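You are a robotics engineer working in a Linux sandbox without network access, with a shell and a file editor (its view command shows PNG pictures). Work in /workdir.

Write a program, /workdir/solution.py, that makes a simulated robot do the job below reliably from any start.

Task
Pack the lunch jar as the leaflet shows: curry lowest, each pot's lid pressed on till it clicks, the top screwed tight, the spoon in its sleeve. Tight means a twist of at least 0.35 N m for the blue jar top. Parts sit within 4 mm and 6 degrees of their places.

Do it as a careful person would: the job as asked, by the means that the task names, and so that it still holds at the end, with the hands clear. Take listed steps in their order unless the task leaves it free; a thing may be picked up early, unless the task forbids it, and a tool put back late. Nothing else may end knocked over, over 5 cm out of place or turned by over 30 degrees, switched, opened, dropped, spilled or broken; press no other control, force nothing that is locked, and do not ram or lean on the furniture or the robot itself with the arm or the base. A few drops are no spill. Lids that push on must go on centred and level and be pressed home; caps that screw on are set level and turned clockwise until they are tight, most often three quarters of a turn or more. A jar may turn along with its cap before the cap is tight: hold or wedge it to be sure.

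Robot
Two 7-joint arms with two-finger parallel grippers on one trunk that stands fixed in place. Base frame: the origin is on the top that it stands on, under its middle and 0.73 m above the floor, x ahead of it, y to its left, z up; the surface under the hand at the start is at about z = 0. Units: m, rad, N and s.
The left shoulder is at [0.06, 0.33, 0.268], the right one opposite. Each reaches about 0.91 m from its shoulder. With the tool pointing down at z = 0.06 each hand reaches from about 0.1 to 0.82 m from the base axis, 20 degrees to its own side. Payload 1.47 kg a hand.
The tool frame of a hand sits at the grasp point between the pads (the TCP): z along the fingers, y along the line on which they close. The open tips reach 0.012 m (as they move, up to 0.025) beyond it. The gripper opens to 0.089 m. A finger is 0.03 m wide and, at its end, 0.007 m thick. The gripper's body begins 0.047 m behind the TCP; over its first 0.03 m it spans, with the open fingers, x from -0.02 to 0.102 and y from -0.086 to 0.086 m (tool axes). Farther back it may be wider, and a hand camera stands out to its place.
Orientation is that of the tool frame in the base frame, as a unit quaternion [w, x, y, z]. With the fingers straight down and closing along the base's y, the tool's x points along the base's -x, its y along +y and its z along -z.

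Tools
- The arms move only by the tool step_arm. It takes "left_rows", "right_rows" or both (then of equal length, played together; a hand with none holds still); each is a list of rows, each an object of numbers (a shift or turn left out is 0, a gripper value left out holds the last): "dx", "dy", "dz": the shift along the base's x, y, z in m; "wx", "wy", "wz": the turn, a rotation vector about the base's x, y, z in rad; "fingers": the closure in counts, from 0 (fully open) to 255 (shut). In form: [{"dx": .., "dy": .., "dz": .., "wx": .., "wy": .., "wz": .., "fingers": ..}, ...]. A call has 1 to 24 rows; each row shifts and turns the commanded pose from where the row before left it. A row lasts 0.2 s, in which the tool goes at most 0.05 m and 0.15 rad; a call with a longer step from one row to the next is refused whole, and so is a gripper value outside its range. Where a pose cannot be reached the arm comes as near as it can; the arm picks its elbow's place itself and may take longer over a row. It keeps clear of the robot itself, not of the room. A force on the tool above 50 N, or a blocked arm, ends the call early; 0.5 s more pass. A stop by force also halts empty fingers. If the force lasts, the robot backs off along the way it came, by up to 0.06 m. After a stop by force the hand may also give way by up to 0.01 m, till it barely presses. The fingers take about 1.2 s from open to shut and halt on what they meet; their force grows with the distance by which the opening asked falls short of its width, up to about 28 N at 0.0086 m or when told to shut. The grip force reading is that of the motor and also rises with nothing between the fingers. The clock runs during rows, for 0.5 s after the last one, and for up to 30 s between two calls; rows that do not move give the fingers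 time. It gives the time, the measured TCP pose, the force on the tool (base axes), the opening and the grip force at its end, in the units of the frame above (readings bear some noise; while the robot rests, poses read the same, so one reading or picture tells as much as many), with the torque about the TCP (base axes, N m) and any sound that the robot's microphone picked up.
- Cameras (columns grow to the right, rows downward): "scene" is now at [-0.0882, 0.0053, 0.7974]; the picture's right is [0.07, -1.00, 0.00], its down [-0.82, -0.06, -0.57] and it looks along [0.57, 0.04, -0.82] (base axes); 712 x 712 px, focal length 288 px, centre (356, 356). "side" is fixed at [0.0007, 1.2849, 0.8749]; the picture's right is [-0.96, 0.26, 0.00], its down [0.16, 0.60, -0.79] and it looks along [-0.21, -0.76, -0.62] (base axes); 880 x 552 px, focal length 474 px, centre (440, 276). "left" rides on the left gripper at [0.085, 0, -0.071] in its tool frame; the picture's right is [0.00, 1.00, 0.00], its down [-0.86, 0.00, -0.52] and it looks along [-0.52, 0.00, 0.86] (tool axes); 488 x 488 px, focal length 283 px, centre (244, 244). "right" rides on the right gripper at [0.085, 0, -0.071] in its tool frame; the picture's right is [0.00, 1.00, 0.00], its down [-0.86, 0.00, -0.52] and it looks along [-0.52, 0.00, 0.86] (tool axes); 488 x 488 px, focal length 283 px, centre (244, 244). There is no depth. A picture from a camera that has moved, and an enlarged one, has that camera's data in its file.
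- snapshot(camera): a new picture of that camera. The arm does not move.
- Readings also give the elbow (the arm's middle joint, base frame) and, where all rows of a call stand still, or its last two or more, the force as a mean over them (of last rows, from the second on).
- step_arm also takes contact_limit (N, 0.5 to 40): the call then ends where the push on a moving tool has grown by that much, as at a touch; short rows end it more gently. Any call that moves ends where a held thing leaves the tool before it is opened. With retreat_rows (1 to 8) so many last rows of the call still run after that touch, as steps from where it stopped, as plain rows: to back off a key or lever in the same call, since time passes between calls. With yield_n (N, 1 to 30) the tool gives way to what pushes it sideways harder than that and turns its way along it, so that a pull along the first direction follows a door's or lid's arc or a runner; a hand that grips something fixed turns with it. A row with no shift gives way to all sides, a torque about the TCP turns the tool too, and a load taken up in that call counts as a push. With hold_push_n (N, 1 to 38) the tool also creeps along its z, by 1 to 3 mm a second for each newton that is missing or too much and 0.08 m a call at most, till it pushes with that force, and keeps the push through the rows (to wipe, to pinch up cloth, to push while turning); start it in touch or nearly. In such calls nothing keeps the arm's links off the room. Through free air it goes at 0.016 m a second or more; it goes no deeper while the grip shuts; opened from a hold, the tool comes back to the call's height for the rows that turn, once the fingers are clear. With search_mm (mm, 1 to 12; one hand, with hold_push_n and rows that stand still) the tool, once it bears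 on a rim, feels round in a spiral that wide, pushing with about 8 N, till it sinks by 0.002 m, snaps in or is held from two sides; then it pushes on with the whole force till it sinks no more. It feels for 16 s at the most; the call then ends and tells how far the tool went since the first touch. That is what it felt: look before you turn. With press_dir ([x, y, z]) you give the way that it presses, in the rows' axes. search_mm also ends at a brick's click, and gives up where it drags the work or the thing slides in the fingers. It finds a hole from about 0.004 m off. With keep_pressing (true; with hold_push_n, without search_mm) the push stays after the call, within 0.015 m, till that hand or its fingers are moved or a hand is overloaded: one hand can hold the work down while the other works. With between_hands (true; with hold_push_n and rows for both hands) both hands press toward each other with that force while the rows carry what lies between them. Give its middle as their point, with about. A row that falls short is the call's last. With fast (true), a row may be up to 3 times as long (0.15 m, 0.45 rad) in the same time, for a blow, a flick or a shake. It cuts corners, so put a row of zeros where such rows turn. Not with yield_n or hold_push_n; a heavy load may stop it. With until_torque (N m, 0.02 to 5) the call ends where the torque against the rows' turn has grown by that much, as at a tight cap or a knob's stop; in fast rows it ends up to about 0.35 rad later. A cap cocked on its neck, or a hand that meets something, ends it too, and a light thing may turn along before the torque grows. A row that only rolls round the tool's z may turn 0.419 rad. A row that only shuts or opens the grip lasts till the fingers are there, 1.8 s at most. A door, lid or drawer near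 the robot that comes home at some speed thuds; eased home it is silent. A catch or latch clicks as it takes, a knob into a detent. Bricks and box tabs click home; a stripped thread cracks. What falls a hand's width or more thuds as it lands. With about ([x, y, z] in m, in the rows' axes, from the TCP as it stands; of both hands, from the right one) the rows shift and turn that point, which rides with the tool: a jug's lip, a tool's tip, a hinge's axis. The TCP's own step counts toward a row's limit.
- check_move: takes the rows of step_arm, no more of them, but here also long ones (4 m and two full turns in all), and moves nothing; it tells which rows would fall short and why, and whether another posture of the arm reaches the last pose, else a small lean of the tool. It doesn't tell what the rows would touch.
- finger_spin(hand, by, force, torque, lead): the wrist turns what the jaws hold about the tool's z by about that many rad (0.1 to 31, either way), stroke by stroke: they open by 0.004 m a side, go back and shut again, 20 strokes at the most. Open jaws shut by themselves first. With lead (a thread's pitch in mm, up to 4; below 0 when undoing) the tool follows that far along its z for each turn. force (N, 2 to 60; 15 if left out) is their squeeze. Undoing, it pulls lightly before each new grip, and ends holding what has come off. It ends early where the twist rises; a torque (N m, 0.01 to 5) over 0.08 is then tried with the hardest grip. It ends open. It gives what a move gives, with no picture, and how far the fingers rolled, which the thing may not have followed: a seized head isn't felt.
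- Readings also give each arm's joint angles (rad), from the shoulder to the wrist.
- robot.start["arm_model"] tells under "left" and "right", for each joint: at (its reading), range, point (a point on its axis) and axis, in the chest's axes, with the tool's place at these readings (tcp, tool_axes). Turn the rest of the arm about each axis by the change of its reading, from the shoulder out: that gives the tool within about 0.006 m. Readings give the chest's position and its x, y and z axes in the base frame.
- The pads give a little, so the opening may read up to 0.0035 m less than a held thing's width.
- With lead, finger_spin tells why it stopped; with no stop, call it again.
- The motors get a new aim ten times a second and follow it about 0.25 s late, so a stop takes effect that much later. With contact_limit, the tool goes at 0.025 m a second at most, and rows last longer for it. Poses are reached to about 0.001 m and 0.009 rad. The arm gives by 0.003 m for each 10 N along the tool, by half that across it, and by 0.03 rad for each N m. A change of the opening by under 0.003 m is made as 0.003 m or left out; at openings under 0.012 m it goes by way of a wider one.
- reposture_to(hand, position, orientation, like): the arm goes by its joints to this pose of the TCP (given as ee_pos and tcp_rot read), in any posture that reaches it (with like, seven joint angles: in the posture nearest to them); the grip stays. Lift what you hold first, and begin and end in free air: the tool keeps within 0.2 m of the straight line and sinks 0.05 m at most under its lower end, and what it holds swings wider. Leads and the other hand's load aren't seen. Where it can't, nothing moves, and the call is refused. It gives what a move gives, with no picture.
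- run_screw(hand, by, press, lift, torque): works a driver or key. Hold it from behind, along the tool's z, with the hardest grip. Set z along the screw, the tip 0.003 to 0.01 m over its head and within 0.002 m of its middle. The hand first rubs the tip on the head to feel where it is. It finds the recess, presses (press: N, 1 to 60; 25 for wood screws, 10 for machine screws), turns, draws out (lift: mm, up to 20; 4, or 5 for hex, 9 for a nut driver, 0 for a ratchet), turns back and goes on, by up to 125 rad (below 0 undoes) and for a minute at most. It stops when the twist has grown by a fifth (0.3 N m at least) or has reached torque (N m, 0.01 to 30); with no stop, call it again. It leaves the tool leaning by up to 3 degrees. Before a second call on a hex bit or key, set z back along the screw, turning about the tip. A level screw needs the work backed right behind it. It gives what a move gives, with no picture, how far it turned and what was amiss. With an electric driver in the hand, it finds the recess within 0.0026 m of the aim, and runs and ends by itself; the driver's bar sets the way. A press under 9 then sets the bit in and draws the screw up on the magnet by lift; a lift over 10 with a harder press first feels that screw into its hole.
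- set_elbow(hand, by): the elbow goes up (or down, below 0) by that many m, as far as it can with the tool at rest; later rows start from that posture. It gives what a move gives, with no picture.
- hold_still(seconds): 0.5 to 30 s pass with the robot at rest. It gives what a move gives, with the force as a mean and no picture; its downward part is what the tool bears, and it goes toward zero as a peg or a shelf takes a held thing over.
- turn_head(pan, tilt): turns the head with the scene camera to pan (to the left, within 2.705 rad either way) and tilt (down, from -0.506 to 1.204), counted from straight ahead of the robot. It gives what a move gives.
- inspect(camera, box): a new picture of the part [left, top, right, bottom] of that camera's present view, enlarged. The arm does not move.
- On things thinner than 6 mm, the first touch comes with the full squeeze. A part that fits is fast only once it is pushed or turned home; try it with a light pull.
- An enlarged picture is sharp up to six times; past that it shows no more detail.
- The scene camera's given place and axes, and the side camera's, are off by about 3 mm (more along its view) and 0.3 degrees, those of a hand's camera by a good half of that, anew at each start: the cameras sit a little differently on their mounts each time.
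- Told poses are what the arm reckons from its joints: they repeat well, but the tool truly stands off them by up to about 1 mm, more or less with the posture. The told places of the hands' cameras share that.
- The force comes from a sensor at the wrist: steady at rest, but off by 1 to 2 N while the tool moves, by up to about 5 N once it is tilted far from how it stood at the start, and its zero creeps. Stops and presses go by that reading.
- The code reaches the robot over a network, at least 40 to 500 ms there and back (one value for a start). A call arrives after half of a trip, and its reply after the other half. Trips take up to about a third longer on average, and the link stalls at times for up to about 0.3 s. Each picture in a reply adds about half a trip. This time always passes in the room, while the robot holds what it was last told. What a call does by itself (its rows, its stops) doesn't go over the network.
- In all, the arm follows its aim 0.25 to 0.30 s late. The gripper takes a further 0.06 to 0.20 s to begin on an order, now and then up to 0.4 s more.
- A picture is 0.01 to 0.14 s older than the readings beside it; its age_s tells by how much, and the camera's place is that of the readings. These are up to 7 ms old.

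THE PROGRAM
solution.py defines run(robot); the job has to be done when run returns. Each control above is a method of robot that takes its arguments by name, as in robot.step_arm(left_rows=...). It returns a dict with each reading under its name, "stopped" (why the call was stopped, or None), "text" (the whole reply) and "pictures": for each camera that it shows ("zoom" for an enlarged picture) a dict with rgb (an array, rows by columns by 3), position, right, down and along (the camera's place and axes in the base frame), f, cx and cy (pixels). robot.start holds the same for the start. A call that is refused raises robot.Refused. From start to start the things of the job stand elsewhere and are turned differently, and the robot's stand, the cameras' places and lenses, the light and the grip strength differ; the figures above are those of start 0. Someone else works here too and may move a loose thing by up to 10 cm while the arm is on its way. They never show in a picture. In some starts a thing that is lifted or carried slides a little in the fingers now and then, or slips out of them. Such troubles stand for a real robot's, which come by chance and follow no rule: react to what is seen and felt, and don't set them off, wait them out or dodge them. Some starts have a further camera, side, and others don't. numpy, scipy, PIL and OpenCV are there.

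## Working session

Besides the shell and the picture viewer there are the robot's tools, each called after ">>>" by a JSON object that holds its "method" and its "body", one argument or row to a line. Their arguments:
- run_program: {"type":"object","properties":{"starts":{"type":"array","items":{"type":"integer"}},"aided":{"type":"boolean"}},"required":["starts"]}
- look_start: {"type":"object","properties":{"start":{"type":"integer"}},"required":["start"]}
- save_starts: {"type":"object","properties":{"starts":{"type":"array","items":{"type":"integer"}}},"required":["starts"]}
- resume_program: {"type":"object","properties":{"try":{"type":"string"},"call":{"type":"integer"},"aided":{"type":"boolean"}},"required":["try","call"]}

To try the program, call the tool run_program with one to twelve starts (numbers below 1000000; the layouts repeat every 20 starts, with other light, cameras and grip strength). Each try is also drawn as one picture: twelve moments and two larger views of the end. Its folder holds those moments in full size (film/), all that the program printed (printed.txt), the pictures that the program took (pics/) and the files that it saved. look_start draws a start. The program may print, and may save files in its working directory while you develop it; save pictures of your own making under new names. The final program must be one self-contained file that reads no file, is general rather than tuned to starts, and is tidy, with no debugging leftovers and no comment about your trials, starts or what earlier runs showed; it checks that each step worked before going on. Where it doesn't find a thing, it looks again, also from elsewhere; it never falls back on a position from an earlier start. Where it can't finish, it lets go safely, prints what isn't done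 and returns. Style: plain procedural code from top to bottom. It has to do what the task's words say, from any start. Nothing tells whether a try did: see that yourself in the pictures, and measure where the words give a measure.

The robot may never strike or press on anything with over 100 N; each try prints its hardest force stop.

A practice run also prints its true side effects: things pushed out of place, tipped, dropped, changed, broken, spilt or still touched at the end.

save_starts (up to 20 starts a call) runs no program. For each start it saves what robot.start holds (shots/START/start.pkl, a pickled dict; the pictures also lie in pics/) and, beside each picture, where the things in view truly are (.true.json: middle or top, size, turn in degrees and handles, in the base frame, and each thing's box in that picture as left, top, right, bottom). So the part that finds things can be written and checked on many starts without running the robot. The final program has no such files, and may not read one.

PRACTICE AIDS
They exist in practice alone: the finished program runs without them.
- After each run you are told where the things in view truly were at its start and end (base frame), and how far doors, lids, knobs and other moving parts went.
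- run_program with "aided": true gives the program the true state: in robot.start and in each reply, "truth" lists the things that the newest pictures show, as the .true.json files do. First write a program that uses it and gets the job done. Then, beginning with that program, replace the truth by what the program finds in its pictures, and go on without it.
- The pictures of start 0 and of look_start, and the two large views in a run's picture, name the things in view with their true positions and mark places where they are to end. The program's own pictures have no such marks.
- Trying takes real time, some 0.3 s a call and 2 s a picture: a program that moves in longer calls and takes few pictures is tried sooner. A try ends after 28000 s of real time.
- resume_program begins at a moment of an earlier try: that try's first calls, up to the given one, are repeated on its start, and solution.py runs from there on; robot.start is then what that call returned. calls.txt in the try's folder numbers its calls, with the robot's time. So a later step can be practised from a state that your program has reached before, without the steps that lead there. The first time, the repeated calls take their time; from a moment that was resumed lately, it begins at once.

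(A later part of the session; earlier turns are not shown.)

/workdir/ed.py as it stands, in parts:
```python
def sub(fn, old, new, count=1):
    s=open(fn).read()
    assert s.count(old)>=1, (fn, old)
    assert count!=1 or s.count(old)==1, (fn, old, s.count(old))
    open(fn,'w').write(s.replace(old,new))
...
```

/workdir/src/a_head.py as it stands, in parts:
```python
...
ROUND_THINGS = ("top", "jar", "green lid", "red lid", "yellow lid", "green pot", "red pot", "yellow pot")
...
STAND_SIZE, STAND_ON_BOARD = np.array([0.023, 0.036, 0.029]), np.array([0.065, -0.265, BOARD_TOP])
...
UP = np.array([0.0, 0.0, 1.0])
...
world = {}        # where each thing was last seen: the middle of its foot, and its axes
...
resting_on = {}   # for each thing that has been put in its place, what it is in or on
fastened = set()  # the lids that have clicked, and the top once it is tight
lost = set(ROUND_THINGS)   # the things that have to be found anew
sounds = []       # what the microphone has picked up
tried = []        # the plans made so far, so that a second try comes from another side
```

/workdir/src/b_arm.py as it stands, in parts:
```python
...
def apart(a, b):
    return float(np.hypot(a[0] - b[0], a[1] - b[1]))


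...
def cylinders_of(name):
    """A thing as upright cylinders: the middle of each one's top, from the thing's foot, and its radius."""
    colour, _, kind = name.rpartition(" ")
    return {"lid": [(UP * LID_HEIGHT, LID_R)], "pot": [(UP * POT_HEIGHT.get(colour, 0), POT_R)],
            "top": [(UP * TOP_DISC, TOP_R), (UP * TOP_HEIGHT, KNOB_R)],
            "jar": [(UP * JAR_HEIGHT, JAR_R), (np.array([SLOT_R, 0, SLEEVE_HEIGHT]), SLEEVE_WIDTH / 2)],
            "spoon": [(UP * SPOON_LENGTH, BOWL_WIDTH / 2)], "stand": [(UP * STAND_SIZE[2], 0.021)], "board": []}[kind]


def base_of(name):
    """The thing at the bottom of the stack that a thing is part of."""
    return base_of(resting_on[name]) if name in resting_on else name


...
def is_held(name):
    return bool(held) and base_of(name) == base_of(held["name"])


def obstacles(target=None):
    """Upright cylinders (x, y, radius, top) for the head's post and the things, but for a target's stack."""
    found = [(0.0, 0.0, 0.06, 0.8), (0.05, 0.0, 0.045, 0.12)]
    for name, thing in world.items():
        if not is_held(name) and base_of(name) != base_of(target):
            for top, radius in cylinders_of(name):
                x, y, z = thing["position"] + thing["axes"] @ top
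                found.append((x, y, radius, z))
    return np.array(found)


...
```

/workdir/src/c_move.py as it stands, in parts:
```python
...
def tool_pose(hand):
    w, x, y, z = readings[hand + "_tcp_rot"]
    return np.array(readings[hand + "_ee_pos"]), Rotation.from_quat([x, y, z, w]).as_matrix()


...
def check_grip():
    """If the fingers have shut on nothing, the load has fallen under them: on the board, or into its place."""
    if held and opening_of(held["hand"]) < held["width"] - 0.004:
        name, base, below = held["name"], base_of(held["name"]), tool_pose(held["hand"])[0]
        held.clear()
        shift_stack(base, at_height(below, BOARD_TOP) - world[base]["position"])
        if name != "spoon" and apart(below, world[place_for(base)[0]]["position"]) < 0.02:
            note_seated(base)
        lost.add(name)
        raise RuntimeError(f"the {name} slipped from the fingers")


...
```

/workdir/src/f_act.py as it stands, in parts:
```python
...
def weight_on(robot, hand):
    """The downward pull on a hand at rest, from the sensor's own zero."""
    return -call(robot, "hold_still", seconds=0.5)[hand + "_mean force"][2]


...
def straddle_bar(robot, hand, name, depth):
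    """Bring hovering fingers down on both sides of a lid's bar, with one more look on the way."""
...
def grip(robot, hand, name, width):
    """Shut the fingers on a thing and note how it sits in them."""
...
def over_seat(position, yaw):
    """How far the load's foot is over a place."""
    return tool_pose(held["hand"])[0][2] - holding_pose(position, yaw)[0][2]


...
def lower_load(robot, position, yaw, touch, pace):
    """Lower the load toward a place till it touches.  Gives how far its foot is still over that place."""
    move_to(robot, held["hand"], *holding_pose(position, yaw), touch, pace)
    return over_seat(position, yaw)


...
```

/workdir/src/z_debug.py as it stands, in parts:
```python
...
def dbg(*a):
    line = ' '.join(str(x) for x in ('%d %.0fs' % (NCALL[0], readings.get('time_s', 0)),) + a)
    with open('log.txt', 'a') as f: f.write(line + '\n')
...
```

```bash
cd /workdir && cat src/f_act.py; cat tail_drop.py; cat rp.py; cat probe.py; cat ed.py; cat lg.sh
```

```text
# ---------------------------------------------------------------- handling

def weight_on(robot, hand):
    """The downward pull on a hand at rest, from the sensor's own zero."""
    return -call(robot, "hold_still", seconds=0.5)[hand + "_mean force"][2]


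def lift_by(robot, hand, height):
    rise_to(robot, hand, tool_pose(hand)[0][2] + height)


def facing(down, toward):
    """Tool axes with the fingers along one direction and the camera's side nearest to another."""
    x = toward - down * (toward @ down)
    x /= np.linalg.norm(x)
    return np.column_stack([x, np.cross(down, x), down])


def lid_grip(lid, axes, depth):
    """Where the TCP goes for the fingertips to be a depth into a lid's recess."""
    lean = np.abs(lid["axes"][:, 2] @ axes)
    tips = lid["position"] + lid["axes"][:, 2] * (LID_HEIGHT - depth + 0.015 * lean[0] + 0.017 * lean[1])
    return tips - axes[:, 2] * TIP_REACH


def lid_options(name, depth, leans):
    """Tool poses astride a lid's bar: square to the lid or, at a cost, leaning clear of what stands near it."""
    lid = world[name]
    normal, bar = lid["axes"][:, 2], lid["axes"][:, 0]
    leaning = [turn(heading(yaw_of(lid["axes"]) + k * np.pi / 4) * lean) @ normal for lean in leans for k in range(8)]
    options = []
    for upright in [normal] + leaning:
        for sense in (1, -1):
            axes = facing(-upright, sense * bar)
            lean = np.abs(normal @ axes)
            options += [(hand, lid_grip(lid, axes, depth), axes, 25 * lean[0] + 40 * lean[1]) for hand in HANDS]
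    return options


def hover_over_lid(robot, name, depth, leans, purpose):
    """Hold open fingers over a lid's bar and measure the lid.  Gives the hand."""
    for _ in range(3):
        goal = choose(lid_options(name, depth, leans), LID_OPENING, name, purpose)
        hand, before = goal["hand"], world[name]["axes"]
        travel(robot, goal, goal["position"][2] + 0.09)
        set_fingers(robot, hand, LID_OPENING)
        axes = measure(look(robot, hand), name)["axes"]
        if abs(axes[:, 0] @ before[:, 0]) > 0.97 and axes[:, 2] @ before[:, 2] > 0.99:
            return hand
    raise RuntimeError(f"the {name} keeps changing")


def straddle_bar(robot, hand, name, depth):
    """Bring hovering fingers down on both sides of a lid's bar, with one more look on the way."""
    axes = tool_pose(hand)[1]
    for height in (0.035, 0.0):
        bar = world[name]["axes"][:, 0]
        axes = facing(axes[:, 2], bar * np.sign(bar @ axes[:, 0]))
        position = lid_grip(world[name], axes, depth)
        if height:
            go_to(robot, hand, position - axes[:, 2] * height, axes, touch=6)
            measure(look(robot, hand), name, 0.004)
    move_to(robot, hand, position, axes, touch=3, pace=0.003)
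    if np.linalg.norm(tool_pose(hand)[0] - position) > 0.004:
        raise RuntimeError(f"the fingers met something at the {name}")


def grip(robot, hand, name, width):
    """Shut the fingers on a thing and note how it sits in them."""
    set_fingers(robot, hand, 0.0)
    if abs(opening_of(hand) - width) > 0.004:
        set_fingers(robot, hand, min(FULL_OPENING, max(width, opening_of(hand)) + 0.01))
        raise RuntimeError(f"the fingers did not close on the {name}")
    position, axes = tool_pose(hand)
    held.update(hand=hand, name=name, width=opening_of(hand), troubles=0, stacks=dict(resting_on),
                position=(world[name]["position"] - position) @ axes, axes=axes.T @ world[name]["axes"],
                taken={"hand": hand, "position": position, "axes": axes, "joints": readings[hand + "_joint angles"]})


def release(robot, opening):
    """Open the fingers and note where what they held now stands."""
    hand, name = held["hand"], held["name"]
    position, axes = tool_pose(hand)
    shift_stack(name, position + axes @ held["position"] - world[name]["position"])
    world[name]["axes"] = axes @ held["axes"]
    held.clear()
    set_fingers(robot, hand, opening)


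def put_back(robot):
    """Set the load down where it was taken from, and let go."""
    hand, goal = held["hand"], held["taken"]
    travel(robot, goal, goal["position"][2] + 0.05)
    move_to(robot, hand, goal["position"], goal["axes"], touch=2, pace=0.004)
    if held["name"] == "spoon" and tool_pose(hand)[0][2] > goal["position"][2] + 0.02:
        feel_way_in(robot, 2, 4)
    resting_on.update(held["stacks"])
    release(robot, held["width"] + 0.014)


def holding_pose(position, yaw):
    """The tool pose that puts the load level at a place."""
    axes = turn(UP * yaw) @ held["axes"].T
    return position - axes @ held["position"], axes


def plan_placing(target, position, yaws, purpose):
    """The plan that sets the load at a place, turned by one of the yaws (each with its cost), and that yaw."""
    options = [(held["hand"], *holding_pose(position, yaw), cost) for yaw, cost in yaws]
    goal = choose(options, held["width"] + 0.016, target, purpose)
    return goal, yaw_of(goal["axes"] @ held["axes"])


def bring_over(robot, target, seat, entry, yaws):
    """Hold a round load level just over a round target.

    Seat and entry are the heights of the load's foot over the target's foot when it is home and when it
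    first comes level with the target's rim.  Gives the yaw that the load is held at.
    """
    hand, cover = held["hand"], uppermost(target)
    goal, yaw = plan_placing(target, world[target]["position"] + UP * seat, yaws, f"to place the {held['name']}")
    travel(robot, goal, goal["position"][2] + entry - seat + 0.045, back=0.05)
    measure(measure_load(look(robot, hand)), cover)
    position, axes = holding_pose(world[target]["position"] + UP * (entry + 0.012), yaw)
    go_to(robot, hand, at_height(position, tool_pose(hand)[0][2]), axes)
    for _ in range(4):
        go_to(robot, hand, position, axes, touch=6)
        view = measure_load(look(robot, hand))
        if cover != target:
            hide(view, world[cover]["position"] + outline(cover)[:16])
        measure(view, target, 0.0 if cover == target else 0.003, least=0.22)
        position, axes = holding_pose(world[target]["position"] + UP * (entry + 0.012), yaw)
        if apart(position, tool_pose(hand)[0]) < 0.002 and axes[:, 2] @ tool_pose(hand)[1][:, 2] > np.cos(0.03):
            return yaw
    raise RuntimeError(f"the {held['name']} does not stay put in the fingers")


def over_seat(position, yaw):
    """How far the load's foot is over a place."""
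    return tool_pose(held["hand"])[0][2] - holding_pose(position, yaw)[0][2]


def feel_way_in(robot, push, spiral):
    """Feel round on a rim with the load till it sinks in."""
    step(robot, held["hand"], [{}] * 4, hold_push_n=push, search_mm=spiral)
    dbg("felt", readings["text"].split("first touch")[-1].split("\n")[0][:40])  #D


def lower_load(robot, position, yaw, touch, pace):
    """Lower the load toward a place till it touches.  Gives how far its foot is still over that place."""
    move_to(robot, held["hand"], *holding_pose(position, yaw), touch, pace)
    return over_seat(position, yaw)


# ---------------------------------------------------------------- the steps of the job

def take_lid(robot, colour):
    """Lift a lid by its bar; the weight tells whether its pot comes with it."""
    lid, pot = colour + " lid", colour + " pot"
    depth, leans = (0.0075, (0.09, 0.18)) if lid in fastened else (0.009, (0.09, 0.18, 0.27, 0.36, 0.45))
    hand = hover_over_lid(robot, lid, depth, leans, f"to lift the {pot if lid in fastened else lid}")
    straddle_bar(robot, hand, lid, depth)
    empty = weight_on(robot, hand)
    grip(robot, hand, lid, BAR_WIDTH)
    go_to(robot, hand, tool_pose(hand)[0] + UP * 0.03)
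    weight = weight_on(robot, hand) - empty
    dbg("weight", round(weight, 2))  #D
    if weight > 1.1:
        resting_on[lid] = pot
        fastened.add(lid)
    else:
        resting_on.pop(lid, None)
        fastened.discard(lid)
    measure_load(look(robot, hand))


def set_lid(robot, colour):
    """Take a lid by its bar and let it settle into its pot."""
    lid, pot = colour + " lid", colour + " pot"
    if not held:
        take_lid(robot, colour)
    if lid in fastened:
        return
    hand = held["hand"]
    yaw = bring_over(robot, pot, lid_seat(colour), POT_HEIGHT[colour], [(yaw, 0) for yaw in YAWS])
    seat = world[pot]["position"] + UP * lid_seat(colour)
    sounds.clear()
    lower_load(robot, seat - UP * 0.003, yaw, 2, 0.0015)
    dbg("lid short", round(over_seat(seat, yaw), 4))  #D
    if 0.004 < over_seat(seat, yaw) < 0.013:
        feel_way_in(robot, 3, 3)
    if not -0.002 < over_seat(seat, yaw) < 0.004:
        raise RuntimeError(f"the {lid} did not go into its pot")
    move_by(robot, hand, UP * 0.0015)
    release(robot, LID_OPENING)
    note_seated(lid)
    lift_by(robot, hand, 0.04)


def press_lid(robot, colour):
    """Press a level lid home with both fingertips till it clicks; if it does not, take it up again."""
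    lid = colour + " lid"
    hand = hover_over_lid(robot, lid, RECESS_DEPTH, (), f"to press the {lid}")
    if tilt_of(world[lid]["axes"]) < 0.07 and world[lid]["position"][2] < BOARD_TOP + lid_seat(colour) + 0.005:
        straddle_bar(robot, hand, lid, RECESS_DEPTH)
        for force in (20, 28):
            step(robot, hand, [{}] * 8, hold_push_n=force, yield_n=1)
            if "snap" in " ".join(sounds):
                fastened.add(lid)
                break
        lift_by(robot, hand, 0.04)
    if lid not in fastened:
        take_lid(robot, colour)
    if lid not in fastened:
        raise RuntimeError(f"the {lid} did not click")


def stow_pot(robot, colour):
    """Carry a closed pot by its lid's bar and stand it in the jar, the bar in line with the sleeve."""
    lid, pot = colour + " lid", colour + " pot"
    if not held:
        take_lid(robot, colour)
    if lid not in fastened:
        raise RuntimeError(f"the {lid} came off its pot")
    hand, sleeve = held["hand"], yaw_of(world["jar"]["axes"])
    seat = place_for(pot)[1] + lid_seat(colour)
    yaws = [(sleeve, 0), (sleeve + np.pi, 0)] + [(yaw, 12) for yaw in YAWS]
    yaw = bring_over(robot, "jar", seat, JAR_HEIGHT + lid_seat(colour), yaws)
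    home = world["jar"]["position"] + UP * seat
    lowest = home + UP * max(-0.002, BOARD_TOP + JAR_HEIGHT - DEEPEST_IN_JAR - holding_pose(home, yaw)[0][2])
    if lower_load(robot, lowest + UP * 0.009, yaw, 4, 0.004) > 0.003:
        raise RuntimeError(f"the {pot} caught in the jar")
    short = lower_load(robot, lowest, yaw, 2, 0.001)
    dbg("pot short", round(short, 4), tool_pose(hand)[0])  #D
    release(robot, 0.019)
    note_seated(pot)
    rise_to(robot, hand, BOARD_TOP + JAR_HEIGHT + 0.07)


def reach_top(robot, purpose, roll=None):
    """Bring open fingers down round the top's knob, looking twice on the way.  Gives the hand."""
    reach = UP * (TOP_DISC + TIP_REACH)
    options = [(hand, world["top"]["position"] + reach, pointing_down(yaw), 0) for hand in HANDS for yaw in YAWS]
    goal = choose(options, KNOB_OPENING, "top", purpose)
    goal = goal if roll is None else rolled(goal, roll * SIDE[goal["hand"]])
    hand = goal["hand"]
    travel(robot, goal, goal["position"][2] + 0.09)
    set_fingers(robot, hand, KNOB_OPENING)
    position = measure(look(robot, hand), "top")["position"] + reach
    go_to(robot, hand, position + UP * 0.035, goal["axes"], touch=6)
    position = measure(look(robot, hand), "top", 0.004)["position"] + reach
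    move_to(robot, hand, position, goal["axes"], touch=4, pace=0.004)
    if np.linalg.norm(tool_pose(hand)[0] - position) > 0.004:
        raise RuntimeError("the fingers met something at the top")
    return hand


def set_top(robot):
    """Take the top by its knob and stand it level on the jar's neck."""
    if not held:
        hand = reach_top(robot, "to lift the top")
        grip(robot, hand, "top", 2 * KNOB_R)
        go_to(robot, hand, tool_pose(hand)[0] + UP * 0.03)
        measure_load(look(robot, hand))
    hand, stack = held["hand"], JAR_FLOOR + sum(POT_HEIGHT.values()) + 3 * FLANGE
    yaw = bring_over(robot, "jar", TOP_START, stack, [(yaw, 0) for yaw in YAWS])
    home = world["jar"]["position"] + UP * TOP_START
    if lower_load(robot, home + UP * 0.008, yaw, 4, 0.004) > 0.003:
        raise RuntimeError("the top caught on the pots")
    lower_load(robot, home - UP * 0.003, yaw, 2.5, 0.001)
    dbg("top short", round(over_seat(home, yaw), 4), tool_pose(hand)[0])  #D
    if over_seat(home, yaw) > 0.0028:
        feel_way_in(robot, 3, 3)
        dbg("top short", round(over_seat(home, yaw), 4), tool_pose(hand)[0])  #D
    if over_seat(home, yaw) > 0.0028:
        raise RuntimeError("the top caught on the jar's rim")
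    release(robot, KNOB_OPENING)
    note_seated("top")
    lift_by(robot, hand, 0.04)


def clamp_knob(robot, hand):
    set_fingers(robot, hand, 0.0)
    if abs(opening_of(hand) - 2 * KNOB_R) > 0.004:
        set_fingers(robot, hand, KNOB_OPENING)
        raise RuntimeError("the fingers did not close on the top's knob")


def run_top_down(robot, hand):
    """Turn the top clockwise, stroke by stroke, till it meets its seat."""
    middle, axes = tool_pose(hand)
    for _ in range(6):
        clamp_knob(robot, hand)
        stopped = step(robot, hand, [{"wz": -0.15}] * 24, hold_push_n=6, until_torque=0.2)["stopped"]
        turned = (yaw_of(axes) - yaw_of(tool_pose(hand)[1]) + 0.3) % (2 * np.pi) - 0.3
        dbg("stroke", tool_pose(hand)[0], readings[hand + "_torque"], readings[hand + "_wrist_force"], round(np.degrees(turned)), np.round(readings[hand + "_joint angles"], 2))  #D
        sunk = UP * THREAD_PITCH * turned / (2 * np.pi)
        if stopped and (world["top"]["position"] - sunk)[2] > BOARD_TOP + TOP_SEAT + 0.004:
            step(robot, hand, [{"wz": (turned + 0.5) / 24}] * 24, hold_push_n=3)
            set_fingers(robot, hand, KNOB_OPENING)
            raise RuntimeError("the top jammed on its thread and was turned back")
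        world["top"]["position"], middle = world["top"]["position"] - sunk, middle - sunk
        set_fingers(robot, hand, KNOB_OPENING)
        step(robot, hand, [{"dz": 0.002}] + [{"wz": turned / 12}] * 12)
        go_to(robot, hand, middle, axes)
        if stopped:
            return
    raise RuntimeError("the top's thread does not take")


def screw_top(robot):
    """Run the top down, then tighten it in small steps against the wrist's torque reading.

    A growing push keeps the jar from turning along.
    """
    hand = reach_top(robot, "to turn the top", roll=1.8)
    run_top_down(robot, hand)
    idle = readings[hand + "_torque"][2]
    clamp_knob(robot, hand)
    for push in np.linspace(12, 30, 14):
        reply = step(robot, hand, [{"wz": -0.03}] * 2 + [{}] * 2, hold_push_n=float(push))
        twist = reply[hand + "_torque"][2] - idle
        dbg("twist", tool_pose(hand)[0], round(twist, 2), readings[hand + "_wrist_force"])  #D
        if twist >= TIGHTENING:
            break
    set_fingers(robot, hand, KNOB_OPENING)
    lift_by(robot, hand, 0.04)
    if twist < TIGHTENING or measure(look(robot, hand), "top", 0.006)["position"][2] > BOARD_TOP + TOP_SEAT + 0.004:
        raise RuntimeError("the top did not get tight on its seat")
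    fastened.add("top")


def hover_over_spoon(robot, hands, turns, purpose):
    """Hold open fingers over the upright spoon's bowl, the camera turned from its flat side by one of some angles."""
    spoon = world["spoon"]
    grasp = spoon["position"] + spoon["axes"][:, 2] * SPOON_GRIP
    options = [(hand, grasp, spoon["axes"] @ pointing_down(turned), 0) for hand in hands for turned in turns]
    goal = choose(options, LID_OPENING, "spoon", purpose)
    travel(robot, goal, grasp[2] + 0.05)
    return goal


def take_spoon(robot):
    """Draw the spoon from its stand by the faces of its bowl."""
    world["spoon"] = dict(world["stand"])
    hand = hover_over_spoon(robot, HANDS, (0.0, -0.3, 0.3), "to see the spoon")["hand"]
    set_fingers(robot, hand, VIEW_OPENING)
    view = look(robot, hand)
    spoon = search([view], standing_spoon_edges(), world["spoon"], [0.001 * X, 0.001 * Y], 15)
    spoon = refine([view], standing_spoon_edges(), spoon, [0.001 * X, 0.001 * Y])
    dbg("spoon", fmt(spoon), truth_of("spoon", spoon))  #D
    if spoon["score"] < 0.2:
        raise RuntimeError("the spoon is not in its stand")
    world["spoon"], world["stand"] = spoon, dict(spoon)
    set_fingers(robot, hand, LID_OPENING)
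    goal = hover_over_spoon(robot, [hand], (np.pi / 2, -np.pi / 2), "to lift the spoon")
    go_to(robot, hand, goal["position"], goal["axes"], touch=3)
    grip(robot, hand, "spoon", BOWL_DEPTH)
    held["axes"], held["position"][1] = np.round(held["axes"]), 0.0
    go_to(robot, hand, tool_pose(hand)[0] + UP * (STAND_SIZE[2] + 0.01), touch=8)


def find_slot(robot, yaw):
    """Bring the spoon's tip down into the sleeve's mouth, feeling for it where it meets the rim."""
    hand = held["hand"]
    for aside in (0.0, 0.0, 0.005, -0.005):
        measure(look(robot, hand), "top")
        mouth = in_sleeve(SLEEVE_HEIGHT) + world["jar"]["axes"][:, 1] * aside
        go_to(robot, hand, *holding_pose(mouth + UP * 0.015, yaw), touch=3)
        if move_by(robot, hand, -UP * 0.023, touch=1.5, pace=0.0012):
            return
        touched = over_seat(mouth, yaw)
        dbg("touched", round(touched, 4))  #D
        feel_way_in(robot, 2, 4)
        if over_seat(mouth, yaw) < touched - 0.005:
            return
        lift_by(robot, hand, 0.025)
    raise RuntimeError("the spoon does not go into the sleeve")


def sheathe_spoon(robot):
    """Put the spoon's handle in the sleeve, the dome of its bowl toward the jar."""
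    if not held:
        find_sleeve(robot)
        take_spoon(robot)
    hand, yaws = held["hand"], [(yaw_of(world["jar"]["axes"]), 0)]
    lowest = TOP_SEAT + TOP_DISC + 0.004 + TIP_REACH - SPOON_GRIP   # the fingertips stay over the top
    goal, yaw = plan_placing("jar", in_sleeve(lowest), yaws, "to place the spoon")
    travel(robot, goal, goal["position"][2] + SLEEVE_HEIGHT - lowest + 0.035)
    find_slot(robot, yaw)
    move_by(robot, hand, -UP * over_seat(in_sleeve(lowest), yaw), touch=3, pace=0.003)
    release(robot, 0.015)
    dbg("sheathed0", truth_of("spoon", (look(robot, hand), world["spoon"])[1]))  #D
    set_fingers(robot, hand, 0.0)   # a pinch at the end of its bowl sets the spoon square in the slot
    dbg("pinch", opening_of(hand), readings[hand + "_wrist_force"], tool_pose(hand)[0])  #D
    set_fingers(robot, hand, 0.015)
    lift_by(robot, hand, 0.04)
    if not spoon_is_sheathed(robot):
        raise RuntimeError("the spoon is not in its sleeve")
    resting_on["spoon"] = "jar"


import random
def sheathe_spoon(robot):
    """test only: let the spoon fall, then take pictures"""
    random.seed(int(readings["time_s"] * 1000))
    find_sleeve(robot)
    take_spoon(robot)
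    hand = held["hand"]
    here = tool_pose(hand)[0]
    part = random.choice([0, 0, 0.1, 0.3, 0.5, 0.7])
    to = at_height(here + part * (in_sleeve(0) - here), here[2] + random.uniform(0.0, 0.06))
    go_to(robot, hand, to, tool_pose(hand)[1])
    held.clear()
    step(robot, hand, [{"dx": 0.003, "dy": 0.003, "fingers": 200}] * 3)
    dbg("DROPPED", part, to)
    resting_on["spoon"] = "jar"
    draw_back(robot, False)
    look_over_table(robot)
    world["spoon"] = dict(world["stand"])
    hand = hover_over_spoon(robot, HANDS, (0.0, -0.3, 0.3), "to see the spoon")["hand"]
    set_fingers(robot, hand, VIEW_OPENING)
    look(robot, hand); dbg("EMPTY")
    for side, yaw in ((-1, 0.0), (0, 0.0), (-1, -2.5)):
        go_to_lookout(robot, "right", side, yaw)
        look(robot, "right")
"""replay helpers"""
import pickle, numpy as np, time, sys, cv2, glob, json
from PIL import Image
src=''.join(open('/workdir/src/'+f).read() for f in ('a_head.py','b_arm.py','c_move.py','d_see.py','e_look.py','f_act.py','g_run.py','z_debug.py'))
exec(src)
np.set_printoptions(precision=4,suppress=True,linewidth=170)
def dbg(*a): print(*a)
def recs(run):
    out=[]
    with open('/workdir/runs/%s/pics.pkl'%run,'rb') as f:
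        while True:
            try: out.append(pickle.load(f))
            except EOFError: return out
def restore(r):
    readings.clear(); readings.update(r['readings']); world.clear(); world.update({k:dict(v) for k,v in r['world'].items()})
    if not arms: load_arms(pickle.load(open('/workdir/shots/0/start.pkl','rb')))
    for h in HANDS:
        arms[h]['lens error']=r['arms'][h]['lens']
    held.clear(); held.update(r.get('held',{})); resting_on.clear(); resting_on.update(r.get('resting_on',{})); fastened.clear(); fastened.update(r.get('fastened',()))
    TRUTH.clear()
    for t in r['readings'].get('truth') or []:
        if 'size' in t: TRUTH[t['name']]=t
    return hand_view(r['camera'],r['pic'],0.8 if r['pic']['f']<330 else 1.0) if r['camera']!='scene' else prepare(r['pic'],1.0)
def draw(view,items,zoom=3,pad=25,size=None,shade=True):
    P=[]
    for edges,pose in items:
        pts=edges[:,0]@pose['axes'].T+pose['position']; sh=((view['position']-pts)*(edges[:,2]@pose['axes'].T)).sum(-1)>=0
        P.append(project(view,pts[sh]))
    P=np.concatenate(P); c=(P.min(0)+P.max(0))/2; h=(P.max(0)-P.min(0)).max()/2+pad
    size=size or int(2*h*zoom); z=size/(2*h)
    M=np.array([[z,0,-(c[0]-h)*z+0.5*z-0.5],[0,z,-(c[1]-h)*z+0.5*z-0.5]])
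    rgb=view['rgb'].copy()
    if shade: rgb[view['seen']<0.5]=rgb[view['seen']<0.5]*0.75+[0,40,40]
    im=cv2.warpAffine(rgb.clip(0,255).astype('u1'),M,(size,size),flags=cv2.INTER_CUBIC)
    for p in P:
        q=((p-c+h)*z-0.5)*16; cv2.circle(im,(int(q[0]),int(q[1])),22,(255,0,255),-1,cv2.LINE_AA,4)
    return im
def sheet(fn,ims,cols=4):
    sz=ims[0].shape[0]; sw=ims[0].shape[1]; rows=(len(ims)+cols-1)//cols; W=Image.new('RGB',(cols*sw,rows*sz))
    for k,i in enumerate(ims): W.paste(Image.fromarray(i),((k%cols)*sw,(k//cols)*sz))
    W.save(fn)
"""probe.py RUN N body.py : solution.py = all parts + program state as of the last picture up to call N + body (defines probe(robot))"""
import sys, pickle, base64, glob, numpy as np
run, n, body = sys.argv[1], int(sys.argv[2]), sys.argv[3]
last = None
with open('/workdir/runs/%s/pics.pkl' % run, 'rb') as f:
    while True:
        try: r = pickle.load(f)
        except EOFError: break
        if r['n'] <= n: last = r
start = pickle.load(open('/workdir/shots/0/start.pkl', 'rb'))
def plain(x):
    if isinstance(x, np.ndarray): return {'__a': x.tolist()}
    if isinstance(x, dict): return {k: plain(v) for k, v in x.items()}
    if isinstance(x, (set, list, tuple)): return [plain(v) for v in x]
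    if isinstance(x, np.generic): return x.item()
    return x
state = plain({k: last[k] for k in ('world', 'arms', 'held', 'resting_on', 'fastened')})
model = plain({k: start[k] for k in ('arm_model', 'chest position')})
src = ''.join(open(f).read() for f in sorted(glob.glob('/workdir/src/[a-g]_*.py')) + ['/workdir/src/z_debug.py'])
src += '''

STATE = %r
MODEL = %r
def unplain(x):
    if isinstance(x, dict): return np.array(x['__a']) if '__a' in x else {k: unplain(v) for k, v in x.items()}
    return x
def run(robot):
    begin(robot); s = unplain(STATE); NCALL[0] = %d
    readings.update(robot.start); load_arms(MODEL)
    world.update(s['world']); held.update(s['held']); resting_on.update(s['resting_on']); fastened.update(s['fastened']); lost.clear()
    for h in HANDS: arms[h].update({'lens error': s['arms'][h]['lens'], 'calibrated': True})
    probe(robot)
''' % (state, model, n) + open(body).read()
open('/workdir/solution.py', 'w').write(src)
print('state from picture', last['n'])
def sub(fn, old, new, count=1):
    s=open(fn).read()
    assert s.count(old)>=1, (fn, old)
    assert count!=1 or s.count(old)==1, (fn, old, s.count(old))
    open(fn,'w').write(s.replace(old,new))
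def between(fn, first, last, new):
    """replace from the start of first up to (not including) last"""
    s=open(fn).read(); i=s.index(first); j=s.index(last,i+1) if last else len(s)
    open(fn,'w').write(s[:i]+new+s[j:])
A,B,C,D,E,F,G=['/workdir/src/'+f for f in ('a_head.py','b_arm.py','c_move.py','d_see.py','e_look.py','f_act.py','g_run.py')]
#!/bin/bash
# lg.sh RUN FROM TO : log lines of calls FROM..TO
awk -v a=${2:-0} -v b=${3:-9999} '$1>=a && $1<=b' /workdir/runs/$1/log.txt | sed 's/the force on the tool changed by as much as was[a-z ]*/touch/; s/ (left hand)//; s/ (right hand)//; s/  */ /g' | cut -c1-${W:-170}
```

```bash
cd /workdir && grep -n "weight" runs/039_start157/log.txt; W=200 ./lg.sh 039_start157 0 110 | tail -32; grep -h weight runs/03[489]_*/log.txt | awk '{print $4}' | sort -n | tr '\n' ' '
```

```text
18:33 58s weight 0.4
35:65 106s weight 3.26
46:89 151s weight 0.72
71:118 194s weight 1.12
82:141 234s weight 0.31
98:172 281s weight 1.91
66 106s plan to place the yellow lid right 0.1 [ 1.07 0.1 0. 2.39 0. 0.65 -0.5 ] tilt 0
69 111s load yellow lid 0.91 [-1.1 0. 31.5] tilt [ 0.1 -0.3] w 0.0141 | err [ 0. -0. -0.1] true yaw -90 tilt 0
69 111s measure jar [0.2639 0.0426 0.012 ] yaw 0.0 tilt 0.0 score 0.89 moved [-0.3 0.1 0. ] | err [-0.1 0.6 0. ] true yaw -90 tilt 0
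72 116s load yellow lid 0.96 [-0.8 -0.2 31.3] tilt [-0.1 -0.3] w 0.0141 | err [0.2 0.5 0.3] true yaw -90 tilt 1
72 116s measure jar [0.2638 0.0428 0.012 ] yaw 0.0 tilt 0.0 score 0.86 moved [-0.1 0.3 0. ] | err [-0.2 0.8 0. ] true yaw -90 tilt 0
75 126s pot short 0.001 [0.2644 0.0432 0.084 ]
77 129s plan to lift the green lid left 2.3 [ 1.39 -0.15 -1.4 2.72 -0.33 0.47 -2.77] tilt 0
82 140s measure green lid [0.3977 0.3142 0.0118] yaw 5.2 tilt 1.4 score 1.14 moved [ 0.3 0. -0.2] | err [ 0.6 0.2 -0.2] true yaw 5 tilt 0
84 144s measure green lid [0.3976 0.3138 0.0127] yaw 5.0 tilt 0.2 score 1.09 moved [-0.1 -0.3 0.9] | err [ 0.6 -0.2 0.7] true yaw 5 tilt 0
89 151s weight 0.72
90 151s load green lid 0.79 [ 0. -0.2 30.1] tilt [ 0.2 -0.1] w 0.0141 | err [ 1.4 -0.3 -0. ] true yaw 5 tilt 0
90 151s plan to place the green lid left 1.0 [ 0.51 0.05 0. 2.5 0.01 0.58 -1.59] tilt 0
91 154s step_arm ['stopped in row 3: the held thing left the tool; the commanded pose i'] [0.3977, 0.3139, 0.123] [0.8, -0.2, 0.2] 0.0
91 154s TROUBLE the green lid slipped from the fingers
97 160s found top [ 0.3623 -0.101 0.012 ] yaw 0.0 tilt 0.0 score 1.10 | err [-1.7 1. -0.5] true yaw -90 tilt 0
97 160s found jar [0.264 0.0428 0.012 ] yaw 0.0 tilt 0.0 score 0.72 | err [0. 0.8 0. ] true yaw -90 tilt 0
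97 160s found green lid [0.398 0.3138 0.012 ] yaw 5.1 tilt 1.4 score 1.00 | err [ 0.9 -0. -0. ] true yaw 5 tilt 0
97 160s found red lid [ 0.185 -0.2427 0.012 ] yaw -48.7 tilt 1.4 score 0.99 | err [-1.9 2.3 -0. ] true yaw 132 tilt 0
97 160s found green pot [0.4078 0.1357 0.012 ] yaw 0.0 tilt 0.0 score 0.58 | err [-1.2 0.7 0. ] true yaw -104 tilt 0
97 160s found red pot [ 0.2324 -0.101 0.012 ] yaw 0.0 tilt 0.0 score 0.73 | err [-1.6 2. 0. ] true yaw -90 tilt 0
97 160s plan to lift the green lid left 4.8 [ 0.05 -0.03 0. 2.72 0. 0.45 0.14] tilt 0
100 167s measure green lid [0.3981 0.3139 0.0114] yaw 5.0 tilt 1.3 score 1.02 moved [ 0.1 0.1 -0.6] | err [ 1.2 -0.1 -0.6] true yaw 5 tilt 0
102 170s measure green lid [0.3981 0.3195 0.0115] yaw -40.4 tilt 15.7 score 0.06 moved [0. 5.6 0.2] | err [31.7 76.8 -0.7] true yaw 4 tilt 0
102 170s TROUBLE the green lid is not where it was
108 178s found top [ 0.3623 -0.101 0.012 ] yaw 0.0 tilt 0.0 score 1.10 | err [-1.7 1. -0.5] true yaw -90 tilt 0
108 178s found jar [0.264 0.0428 0.012 ] yaw 0.0 tilt 0.0 score 0.72 | err [0. 0.8 0. ] true yaw -90 tilt 0
108 178s found green lid [0.3653 0.2444 0.012 ] yaw 4.3 tilt 0.4 score 1.04 | err [ 0.3 0.4 -0. ] true yaw 4 tilt 0
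108 178s found red lid [ 0.185 -0.2426 0.012 ] yaw -48.7 tilt 1.4 score 0.99 | err [-1.9 2.4 -0. ] true yaw 132 tilt 0
108 178s found green pot [0.4078 0.1357 0.012 ] yaw 0.0 tilt 0.0 score 0.59 | err [-1.2 0.7 0. ] true yaw -104 tilt 0
108 178s found red pot [ 0.2324 -0.1009 0.012 ] yaw 0.0 tilt 0.0 score 0.73 | err [-1.6 2.1 0. ] true yaw -90 tilt 0
108 178s plan to lift the green lid left 0.4 [ 0.27 -0.09 0. 2.8 0. 0.44 0.35] tilt 0
108 178s REFUSED reposture_to it found no way there; nothing moved
0.04 0.09 0.12 0.21 0.23 0.26 0.28 0.29 0.31 0.31 0.31 0.32 0.32 0.32 0.32 0.33 0.34 0.34 0.35 0.35 0.35 0.36 0.37 0.37 0.38 0.4 0.4 0.4 0.4 0.4 0.42 0.42 0.42 0.43 0.43 0.44 0.44 0.45 0.46 0.46 0.47 0.47 0.48 0.48 0.49 0.5 0.5 0.51 0.51 0.51 0.52 0.53 0.54 0.54 0.55 0.55 0.55 0.58 0.58 0.59 0.59 0.6 0.6 0.61 0.61 0.62 0.62 0.62 0.63 0.63 0.63 0.64 0.64 0.64 0.65 0.66 0.67 0.68 0.72 0.73 0.74 0.76 0.82 0.91 0.91 1.12 1.65 1.71 1.77 1.79 1.84 1.87 1.87 1.87 1.89 1.91 1.95 1.96 1.97 1.97 1.99 1.99 2.05 2.06 2.06 2.07 2.07 2.07 2.1 2.11 2.11 2.13 2.2 2.53 2.68 2.7 2.73 2.75 2.78 2.8 2.8 2.81 2.83 2.84 2.86 2.88 2.9 2.9 2.93 2.95 2.96 2.97 2.98 2.98 2.99 3.01 3.01 3.02 3.03 3.05 3.05 3.07 3.07 3.08 3.09 3.16 3.16 3.18 3.18 3.19 3.19 3.2 3.22 3.22 3.23 3.24 3.25 3.26 3.27 3.28 3.29 3.32 3.33 3.37 3.41 3.44 3.46 3.48 3.53 
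```

```bash
cd /workdir && W=200 ./lg.sh 039_start159 120 175
```

```text
120 190s weight 2.7
121 190s load green lid 0.88 [-0.8 -0.2 30.5] tilt [ 0.5 -0.3] w 0.014 | err [ 1. 0.6 -0. ] true yaw -120 tilt 0
121 190s plan to place the green lid left 0.3 [ 0.98 0.11 0. 2.24 -0. 0.8 2.55] tilt 1
124 195s load green lid 0.90 [-0.6 0.2 30.6] tilt [ 0.1 -0.1] w 0.014 | err [0.7 0.8 0.2] true yaw -90 tilt 1
124 195s measure jar [ 0.3163 -0.049 0.012 ] yaw 0.0 tilt 0.0 score 0.79 moved [1.4 0.3 0. ] | err [1.3 1. 0. ] true yaw -90 tilt 0
127 199s load green lid 0.91 [-0.7 0.4 30.5] tilt [0.1 0.2] w 0.014 | err [0.8 0.1 0. ] true yaw -90 tilt 0
127 199s measure jar [ 0.316 -0.0497 0.012 ] yaw 0.0 tilt 0.0 score 0.68 moved [-0.3 -0.8 0. ] | err [1. 0.3 0. ] true yaw -90 tilt 0
129 207s step_arm ['stopped in row 10: touch'] [0.3159, -0.0497, 0.1215] [-0.1, 0.3, -2.3] 0.014
129 207s pot short 0.003 [ 0.3159 -0.0497 0.1215]
131 210s plan to lift the red lid right 2.4 [-0.55 -0.54 0.6 3.11 0.57 0.57 0.4 ] tilt 0
136 219s measure red lid [ 0.2751 -0.3649 0.0118] yaw -54.2 tilt 1.0 score 0.63 moved [ 1.2 -1. -0.2] | err [ 0.2 1. -0.2] true yaw 127 tilt 0
138 222s measure red lid [ 0.2753 -0.3654 0.0116] yaw -54.0 tilt 0.8 score 0.51 moved [ 0.1 -0.4 -0.2] | err [ 0.3 0.5 -0.4] true yaw 127 tilt 0
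143 230s weight 0.62
144 230s load red lid 0.73 [ 0. -0.1 28.1] tilt [0.5 0.2] w 0.014 | err [ 0.2 0.7 -0. ] true yaw 125 tilt 0
144 230s plan to place the red lid right 1.3 [ 0.56 -0.35 0. 2.97 -0.01 0.53 2.14] tilt 1
146 235s reposture_to ['heard: thud', 'stopped: the held thing left the tool; the commanded pose is now th'] [0.3, -0.2045, 0.1773] [-0.1, 0.2, 0.1] 0.0
146 235s TROUBLE the red lid slipped from the fingers
152 241s found top [ 0.458 -0.1025 0.012 ] yaw 0.0 tilt 0.0 score 0.94 | err [-2. 2.5 -0.5] true yaw -179 tilt 0
152 241s found jar [ 0.3142 -0.0492 0.012 ] yaw 0.0 tilt 0.0 score 0.76 | err [-0.8 0.8 0. ] true yaw -90 tilt 0
152 241s found red lid [ 0.3154 -0.2291 0.012 ] yaw -79.4 tilt 4.3 score 1.03 | err [ 11.9 -5.8 -26. ] true yaw 102 tilt 0
152 241s found red pot [ 0.2706 -0.1862 0.012 ] yaw 0.0 tilt 0.0 score 0.23 | err [-14.4 8.8 0. ] true yaw -90 tilt 0
152 241s TROUBLE no hand has room to lift the red lid
155 244s found top [ 0.4579 -0.1025 0.012 ] yaw 0.0 tilt 0.0 score 0.94 | err [-2.1 2.5 -0.5] true yaw -179 tilt 0
155 244s found jar [ 0.3142 -0.0492 0.012 ] yaw 0.0 tilt 0.0 score 0.76 | err [-0.8 0.8 0. ] true yaw -90 tilt 0
155 244s found red lid [ 0.3154 -0.2292 0.012 ] yaw -80.0 tilt 4.3 score 1.03 | err [ 11.9 -5.9 -26. ] true yaw 102 tilt 0
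155 244s found red pot [ 0.2709 -0.1865 0.012 ] yaw 0.0 tilt 0.0 score 0.23 | err [-14.1 8.5 0. ] true yaw -90 tilt 0
155 244s TROUBLE no hand has room to lift the red lid
158 247s found top [ 0.458 -0.1025 0.012 ] yaw 0.0 tilt 0.0 score 0.95 | err [-2. 2.5 -0.5] true yaw -179 tilt 0
158 247s found jar [ 0.3141 -0.049 0.012 ] yaw 0.0 tilt 0.0 score 0.76 | err [-0.9 1. 0. ] true yaw -90 tilt 0
158 247s found red lid [ 0.3153 -0.2293 0.012 ] yaw -79.8 tilt 4.3 score 1.03 | err [ 11.9 -6. -26. ] true yaw 102 tilt 0
158 247s found red pot [ 0.2707 -0.1862 0.012 ] yaw 0.0 tilt 0.0 score 0.23 | err [-14.3 8.8 0. ] true yaw -90 tilt 0
158 247s TROUBLE no hand has room to lift the red lid
161 251s found top [ 0.458 -0.1025 0.012 ] yaw 0.0 tilt 0.0 score 0.95 | err [-2. 2.5 -0.5] true yaw -179 tilt 0
161 251s found jar [ 0.3141 -0.049 0.012 ] yaw 0.0 tilt 0.0 score 0.76 | err [-0.9 1. 0. ] true yaw -90 tilt 0
161 251s found red lid [ 0.3154 -0.2291 0.012 ] yaw -79.4 tilt 4.3 score 1.03 | err [ 11.9 -5.8 -26. ] true yaw 102 tilt 0
161 251s found red pot [ 0.2706 -0.1862 0.012 ] yaw 0.0 tilt 0.0 score 0.23 | err [-14.4 8.8 0. ] true yaw -90 tilt 0
161 251s TROUBLE no hand has room to lift the red lid
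164 254s found top [ 0.4579 -0.1025 0.012 ] yaw 0.0 tilt 0.0 score 0.95 | err [-2.1 2.5 -0.5] true yaw -179 tilt 0
164 254s found jar [ 0.3142 -0.0492 0.012 ] yaw 0.0 tilt 0.0 score 0.76 | err [-0.8 0.8 0. ] true yaw -90 tilt 0
164 254s found red lid [ 0.3153 -0.2293 0.012 ] yaw -79.8 tilt 4.3 score 1.02 | err [ 11.9 -6. -26. ] true yaw 102 tilt 0
164 254s found red pot [ 0.2707 -0.1862 0.012 ] yaw 0.0 tilt 0.0 score 0.23 | err [-14.3 8.8 0. ] true yaw -90 tilt 0
164 254s TROUBLE no hand has room to lift the red lid
167 258s found top [ 0.4579 -0.1025 0.012 ] yaw 0.0 tilt 0.0 score 0.95 | err [-2.1 2.5 -0.5] true yaw -179 tilt 0
167 258s found jar [ 0.3142 -0.0492 0.012 ] yaw 0.0 tilt 0.0 score 0.76 | err [-0.8 0.8 0. ] true yaw -90 tilt 0
167 258s found red lid [ 0.3154 -0.2292 0.012 ] yaw -80.0 tilt 4.3 score 1.03 | err [ 11.9 -5.9 -26. ] true yaw 102 tilt 0
167 258s found red pot [ 0.2707 -0.1862 0.012 ] yaw 0.0 tilt 0.0 score 0.22 | err [-14.3 8.8 0. ] true yaw -90 tilt 0
167 258s TROUBLE no hand has room to lift the red lid
170 261s found top [ 0.458 -0.1025 0.012 ] yaw 0.0 tilt 0.0 score 0.94 | err [-2. 2.5 -0.5] true yaw -179 tilt 0
170 261s found jar [ 0.3142 -0.0492 0.012 ] yaw 0.0 tilt 0.0 score 0.76 | err [-0.8 0.8 0. ] true yaw -90 tilt 0
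170 261s found red lid [ 0.3153 -0.2293 0.012 ] yaw -79.8 tilt 4.3 score 1.03 | err [ 11.9 -6. -26. ] true yaw 102 tilt 0
170 261s found red pot [ 0.2709 -0.1861 0.012 ] yaw 0.0 tilt 0.0 score 0.23 | err [-14.1 8.9 0. ] true yaw -90 tilt 0
170 261s TROUBLE no hand has room to lift the red lid
173 265s found top [ 0.458 -0.1025 0.012 ] yaw 0.0 tilt 0.0 score 0.94 | err [-2. 2.5 -0.5] true yaw -179 tilt 0
173 265s found jar [ 0.3142 -0.0492 0.012 ] yaw 0.0 tilt 0.0 score 0.76 | err [-0.8 0.8 0. ] true yaw -90 tilt 0
173 265s found red lid [ 0.3153 -0.2293 0.012 ] yaw -79.8 tilt 4.3 score 1.03 | err [ 11.9 -6. -26. ] true yaw 102 tilt 0
173 265s found red pot [ 0.2707 -0.1866 0.012 ] yaw 0.0 tilt 0.0 score 0.23 | err [-14.3 8.4 0. ] true yaw -90 tilt 0
173 265s TROUBLE no hand has room to lift the red lid
```

```bash
cd /workdir && cat > /tmp/e1.py <<'EOF'
from ed import *
sub(F, '''    straddle_bar(robot, hand, lid, depth)
    empty = weight_on(robot, hand)
    grip(''', '''    empty = weight_on(robot, hand)
    straddle_bar(robot, hand, lid, depth)
    grip(''')
sub(F, '''    if weight > 1.1:
        resting_on[lid] = pot
        fastened.add(lid)''', '''    if lid in resting_on and weight > 1.0:
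        fastened.add(lid)''')
sub(F, '''    short = lower_load(robot, lowest, yaw, 2, 0.001)
    dbg("pot short", round(short, 4), tool_pose(hand)[0])  #D
''', '''    if lower_load(robot, lowest, yaw, 2, 0.001) > 0.0075:
        raise RuntimeError(f"the {pot} stands too high in the jar")
    dbg("pot short", round(over_seat(lowest, yaw), 4), tool_pose(hand)[0])  #D
''')
sub(A, '''sounds = []  ''', '''fallen = set()    # those among them that have slipped from the fingers
sounds = []  ''')
sub(C, '''        lost.add(name)
        raise RuntimeError(f"the {name} slipped''', '''        lost.add(name)
        fallen.add(name)
        raise RuntimeError(f"the {name} slipped''')
sub(B, '''def obstacles(target=None):''', '''def lies_under(name, target):
    """Whether a thing is in a target's stack, or has the target lying on it."""
    if target is None or base_of(name) == base_of(target):
        return target is not None
    places = [world[each]["position"] + cylinders_of(each)[0][0] for each in (name, target)]
    return target in ROUND_THINGS and apart(*places) < 0.06 and places[0][2] < places[1][2]


def obstacles(target=None):''')
sub(B, '''        if not is_held(name) and base_of(name) != base_of(target):
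''', '''        if name != "board" and not is_held(name) and not lies_under(name, target):
''')
sub(B, '''[(UP * STAND_SIZE[2], 0.021)], "board": []}[kind]''', '''[(UP * STAND_SIZE[2], 0.021)]}[kind]''')
EOF
python /tmp/e1.py && grep -n "pot short" runs/038*/log.txt | awk '{print $5}' | sort -n | tr '\n' ' '; grep -h "TROUBLE" runs/0[23][0-9]_*/log.txt | cut -d' ' -f4- | sort | uniq -c | sort -rn | head -30
```

```text
-0.0006 -0.0003 -0.0001 -0.0001 0.0001 0.0001 0.0001 0.0001 0.0001 0.0002 0.001 0.0012 0.0019 0.0022 0.0022 0.0023 0.0023 0.0024 0.0024 0.0026 0.0026 0.0027 0.0028 0.0028 0.0028 0.0028 0.0029 0.003 0.003 0.0031 0.0031 0.0031 0.0032 0.0033 0.0036 0.0043      14 no hand has room to lift the red lid
      7 the red lid is not where it was
      6 the spoon is not in its stand
      6 the green lid is not where it was
      5 the top slipped from the fingers
      5 the right hand fell short
      5 not to be seen: yellow pot
      5 not to be seen: red pot
      4 the top did not get tight
      4 the green lid slipped from the fingers
      4 not to be seen: green pot
      3 the yellow lid is not where it was
      3 the top is not where it was
      3 the red lid slipped from the fingers
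      3 the jar is not where it was
      3 reposture_to was refused: it found no way there; nothing moved
      2 the top caught on the jar's rim
      2 the right hand was stopped: right hand out of reach, approached as far as the arm can
      2 the red lid did not click
      2 the board is not to be seen
      1 the yellow lid slipped from the fingers
      1 the yellow lid lies askew on the yellow pot
      1 the top does not sit right in the fingers
      1 the spoon slipped from the fingers
      1 the right hand was stopped: stopped in row 5 (right hand): the held thing left the tool; the commanded pose is now the measured one
      1 the red lid lies askew on the red pot
      1 the green pot caught in the jar
      1 the green lid lies askew on the green pot
      1 the fingers met something at the red lid
```

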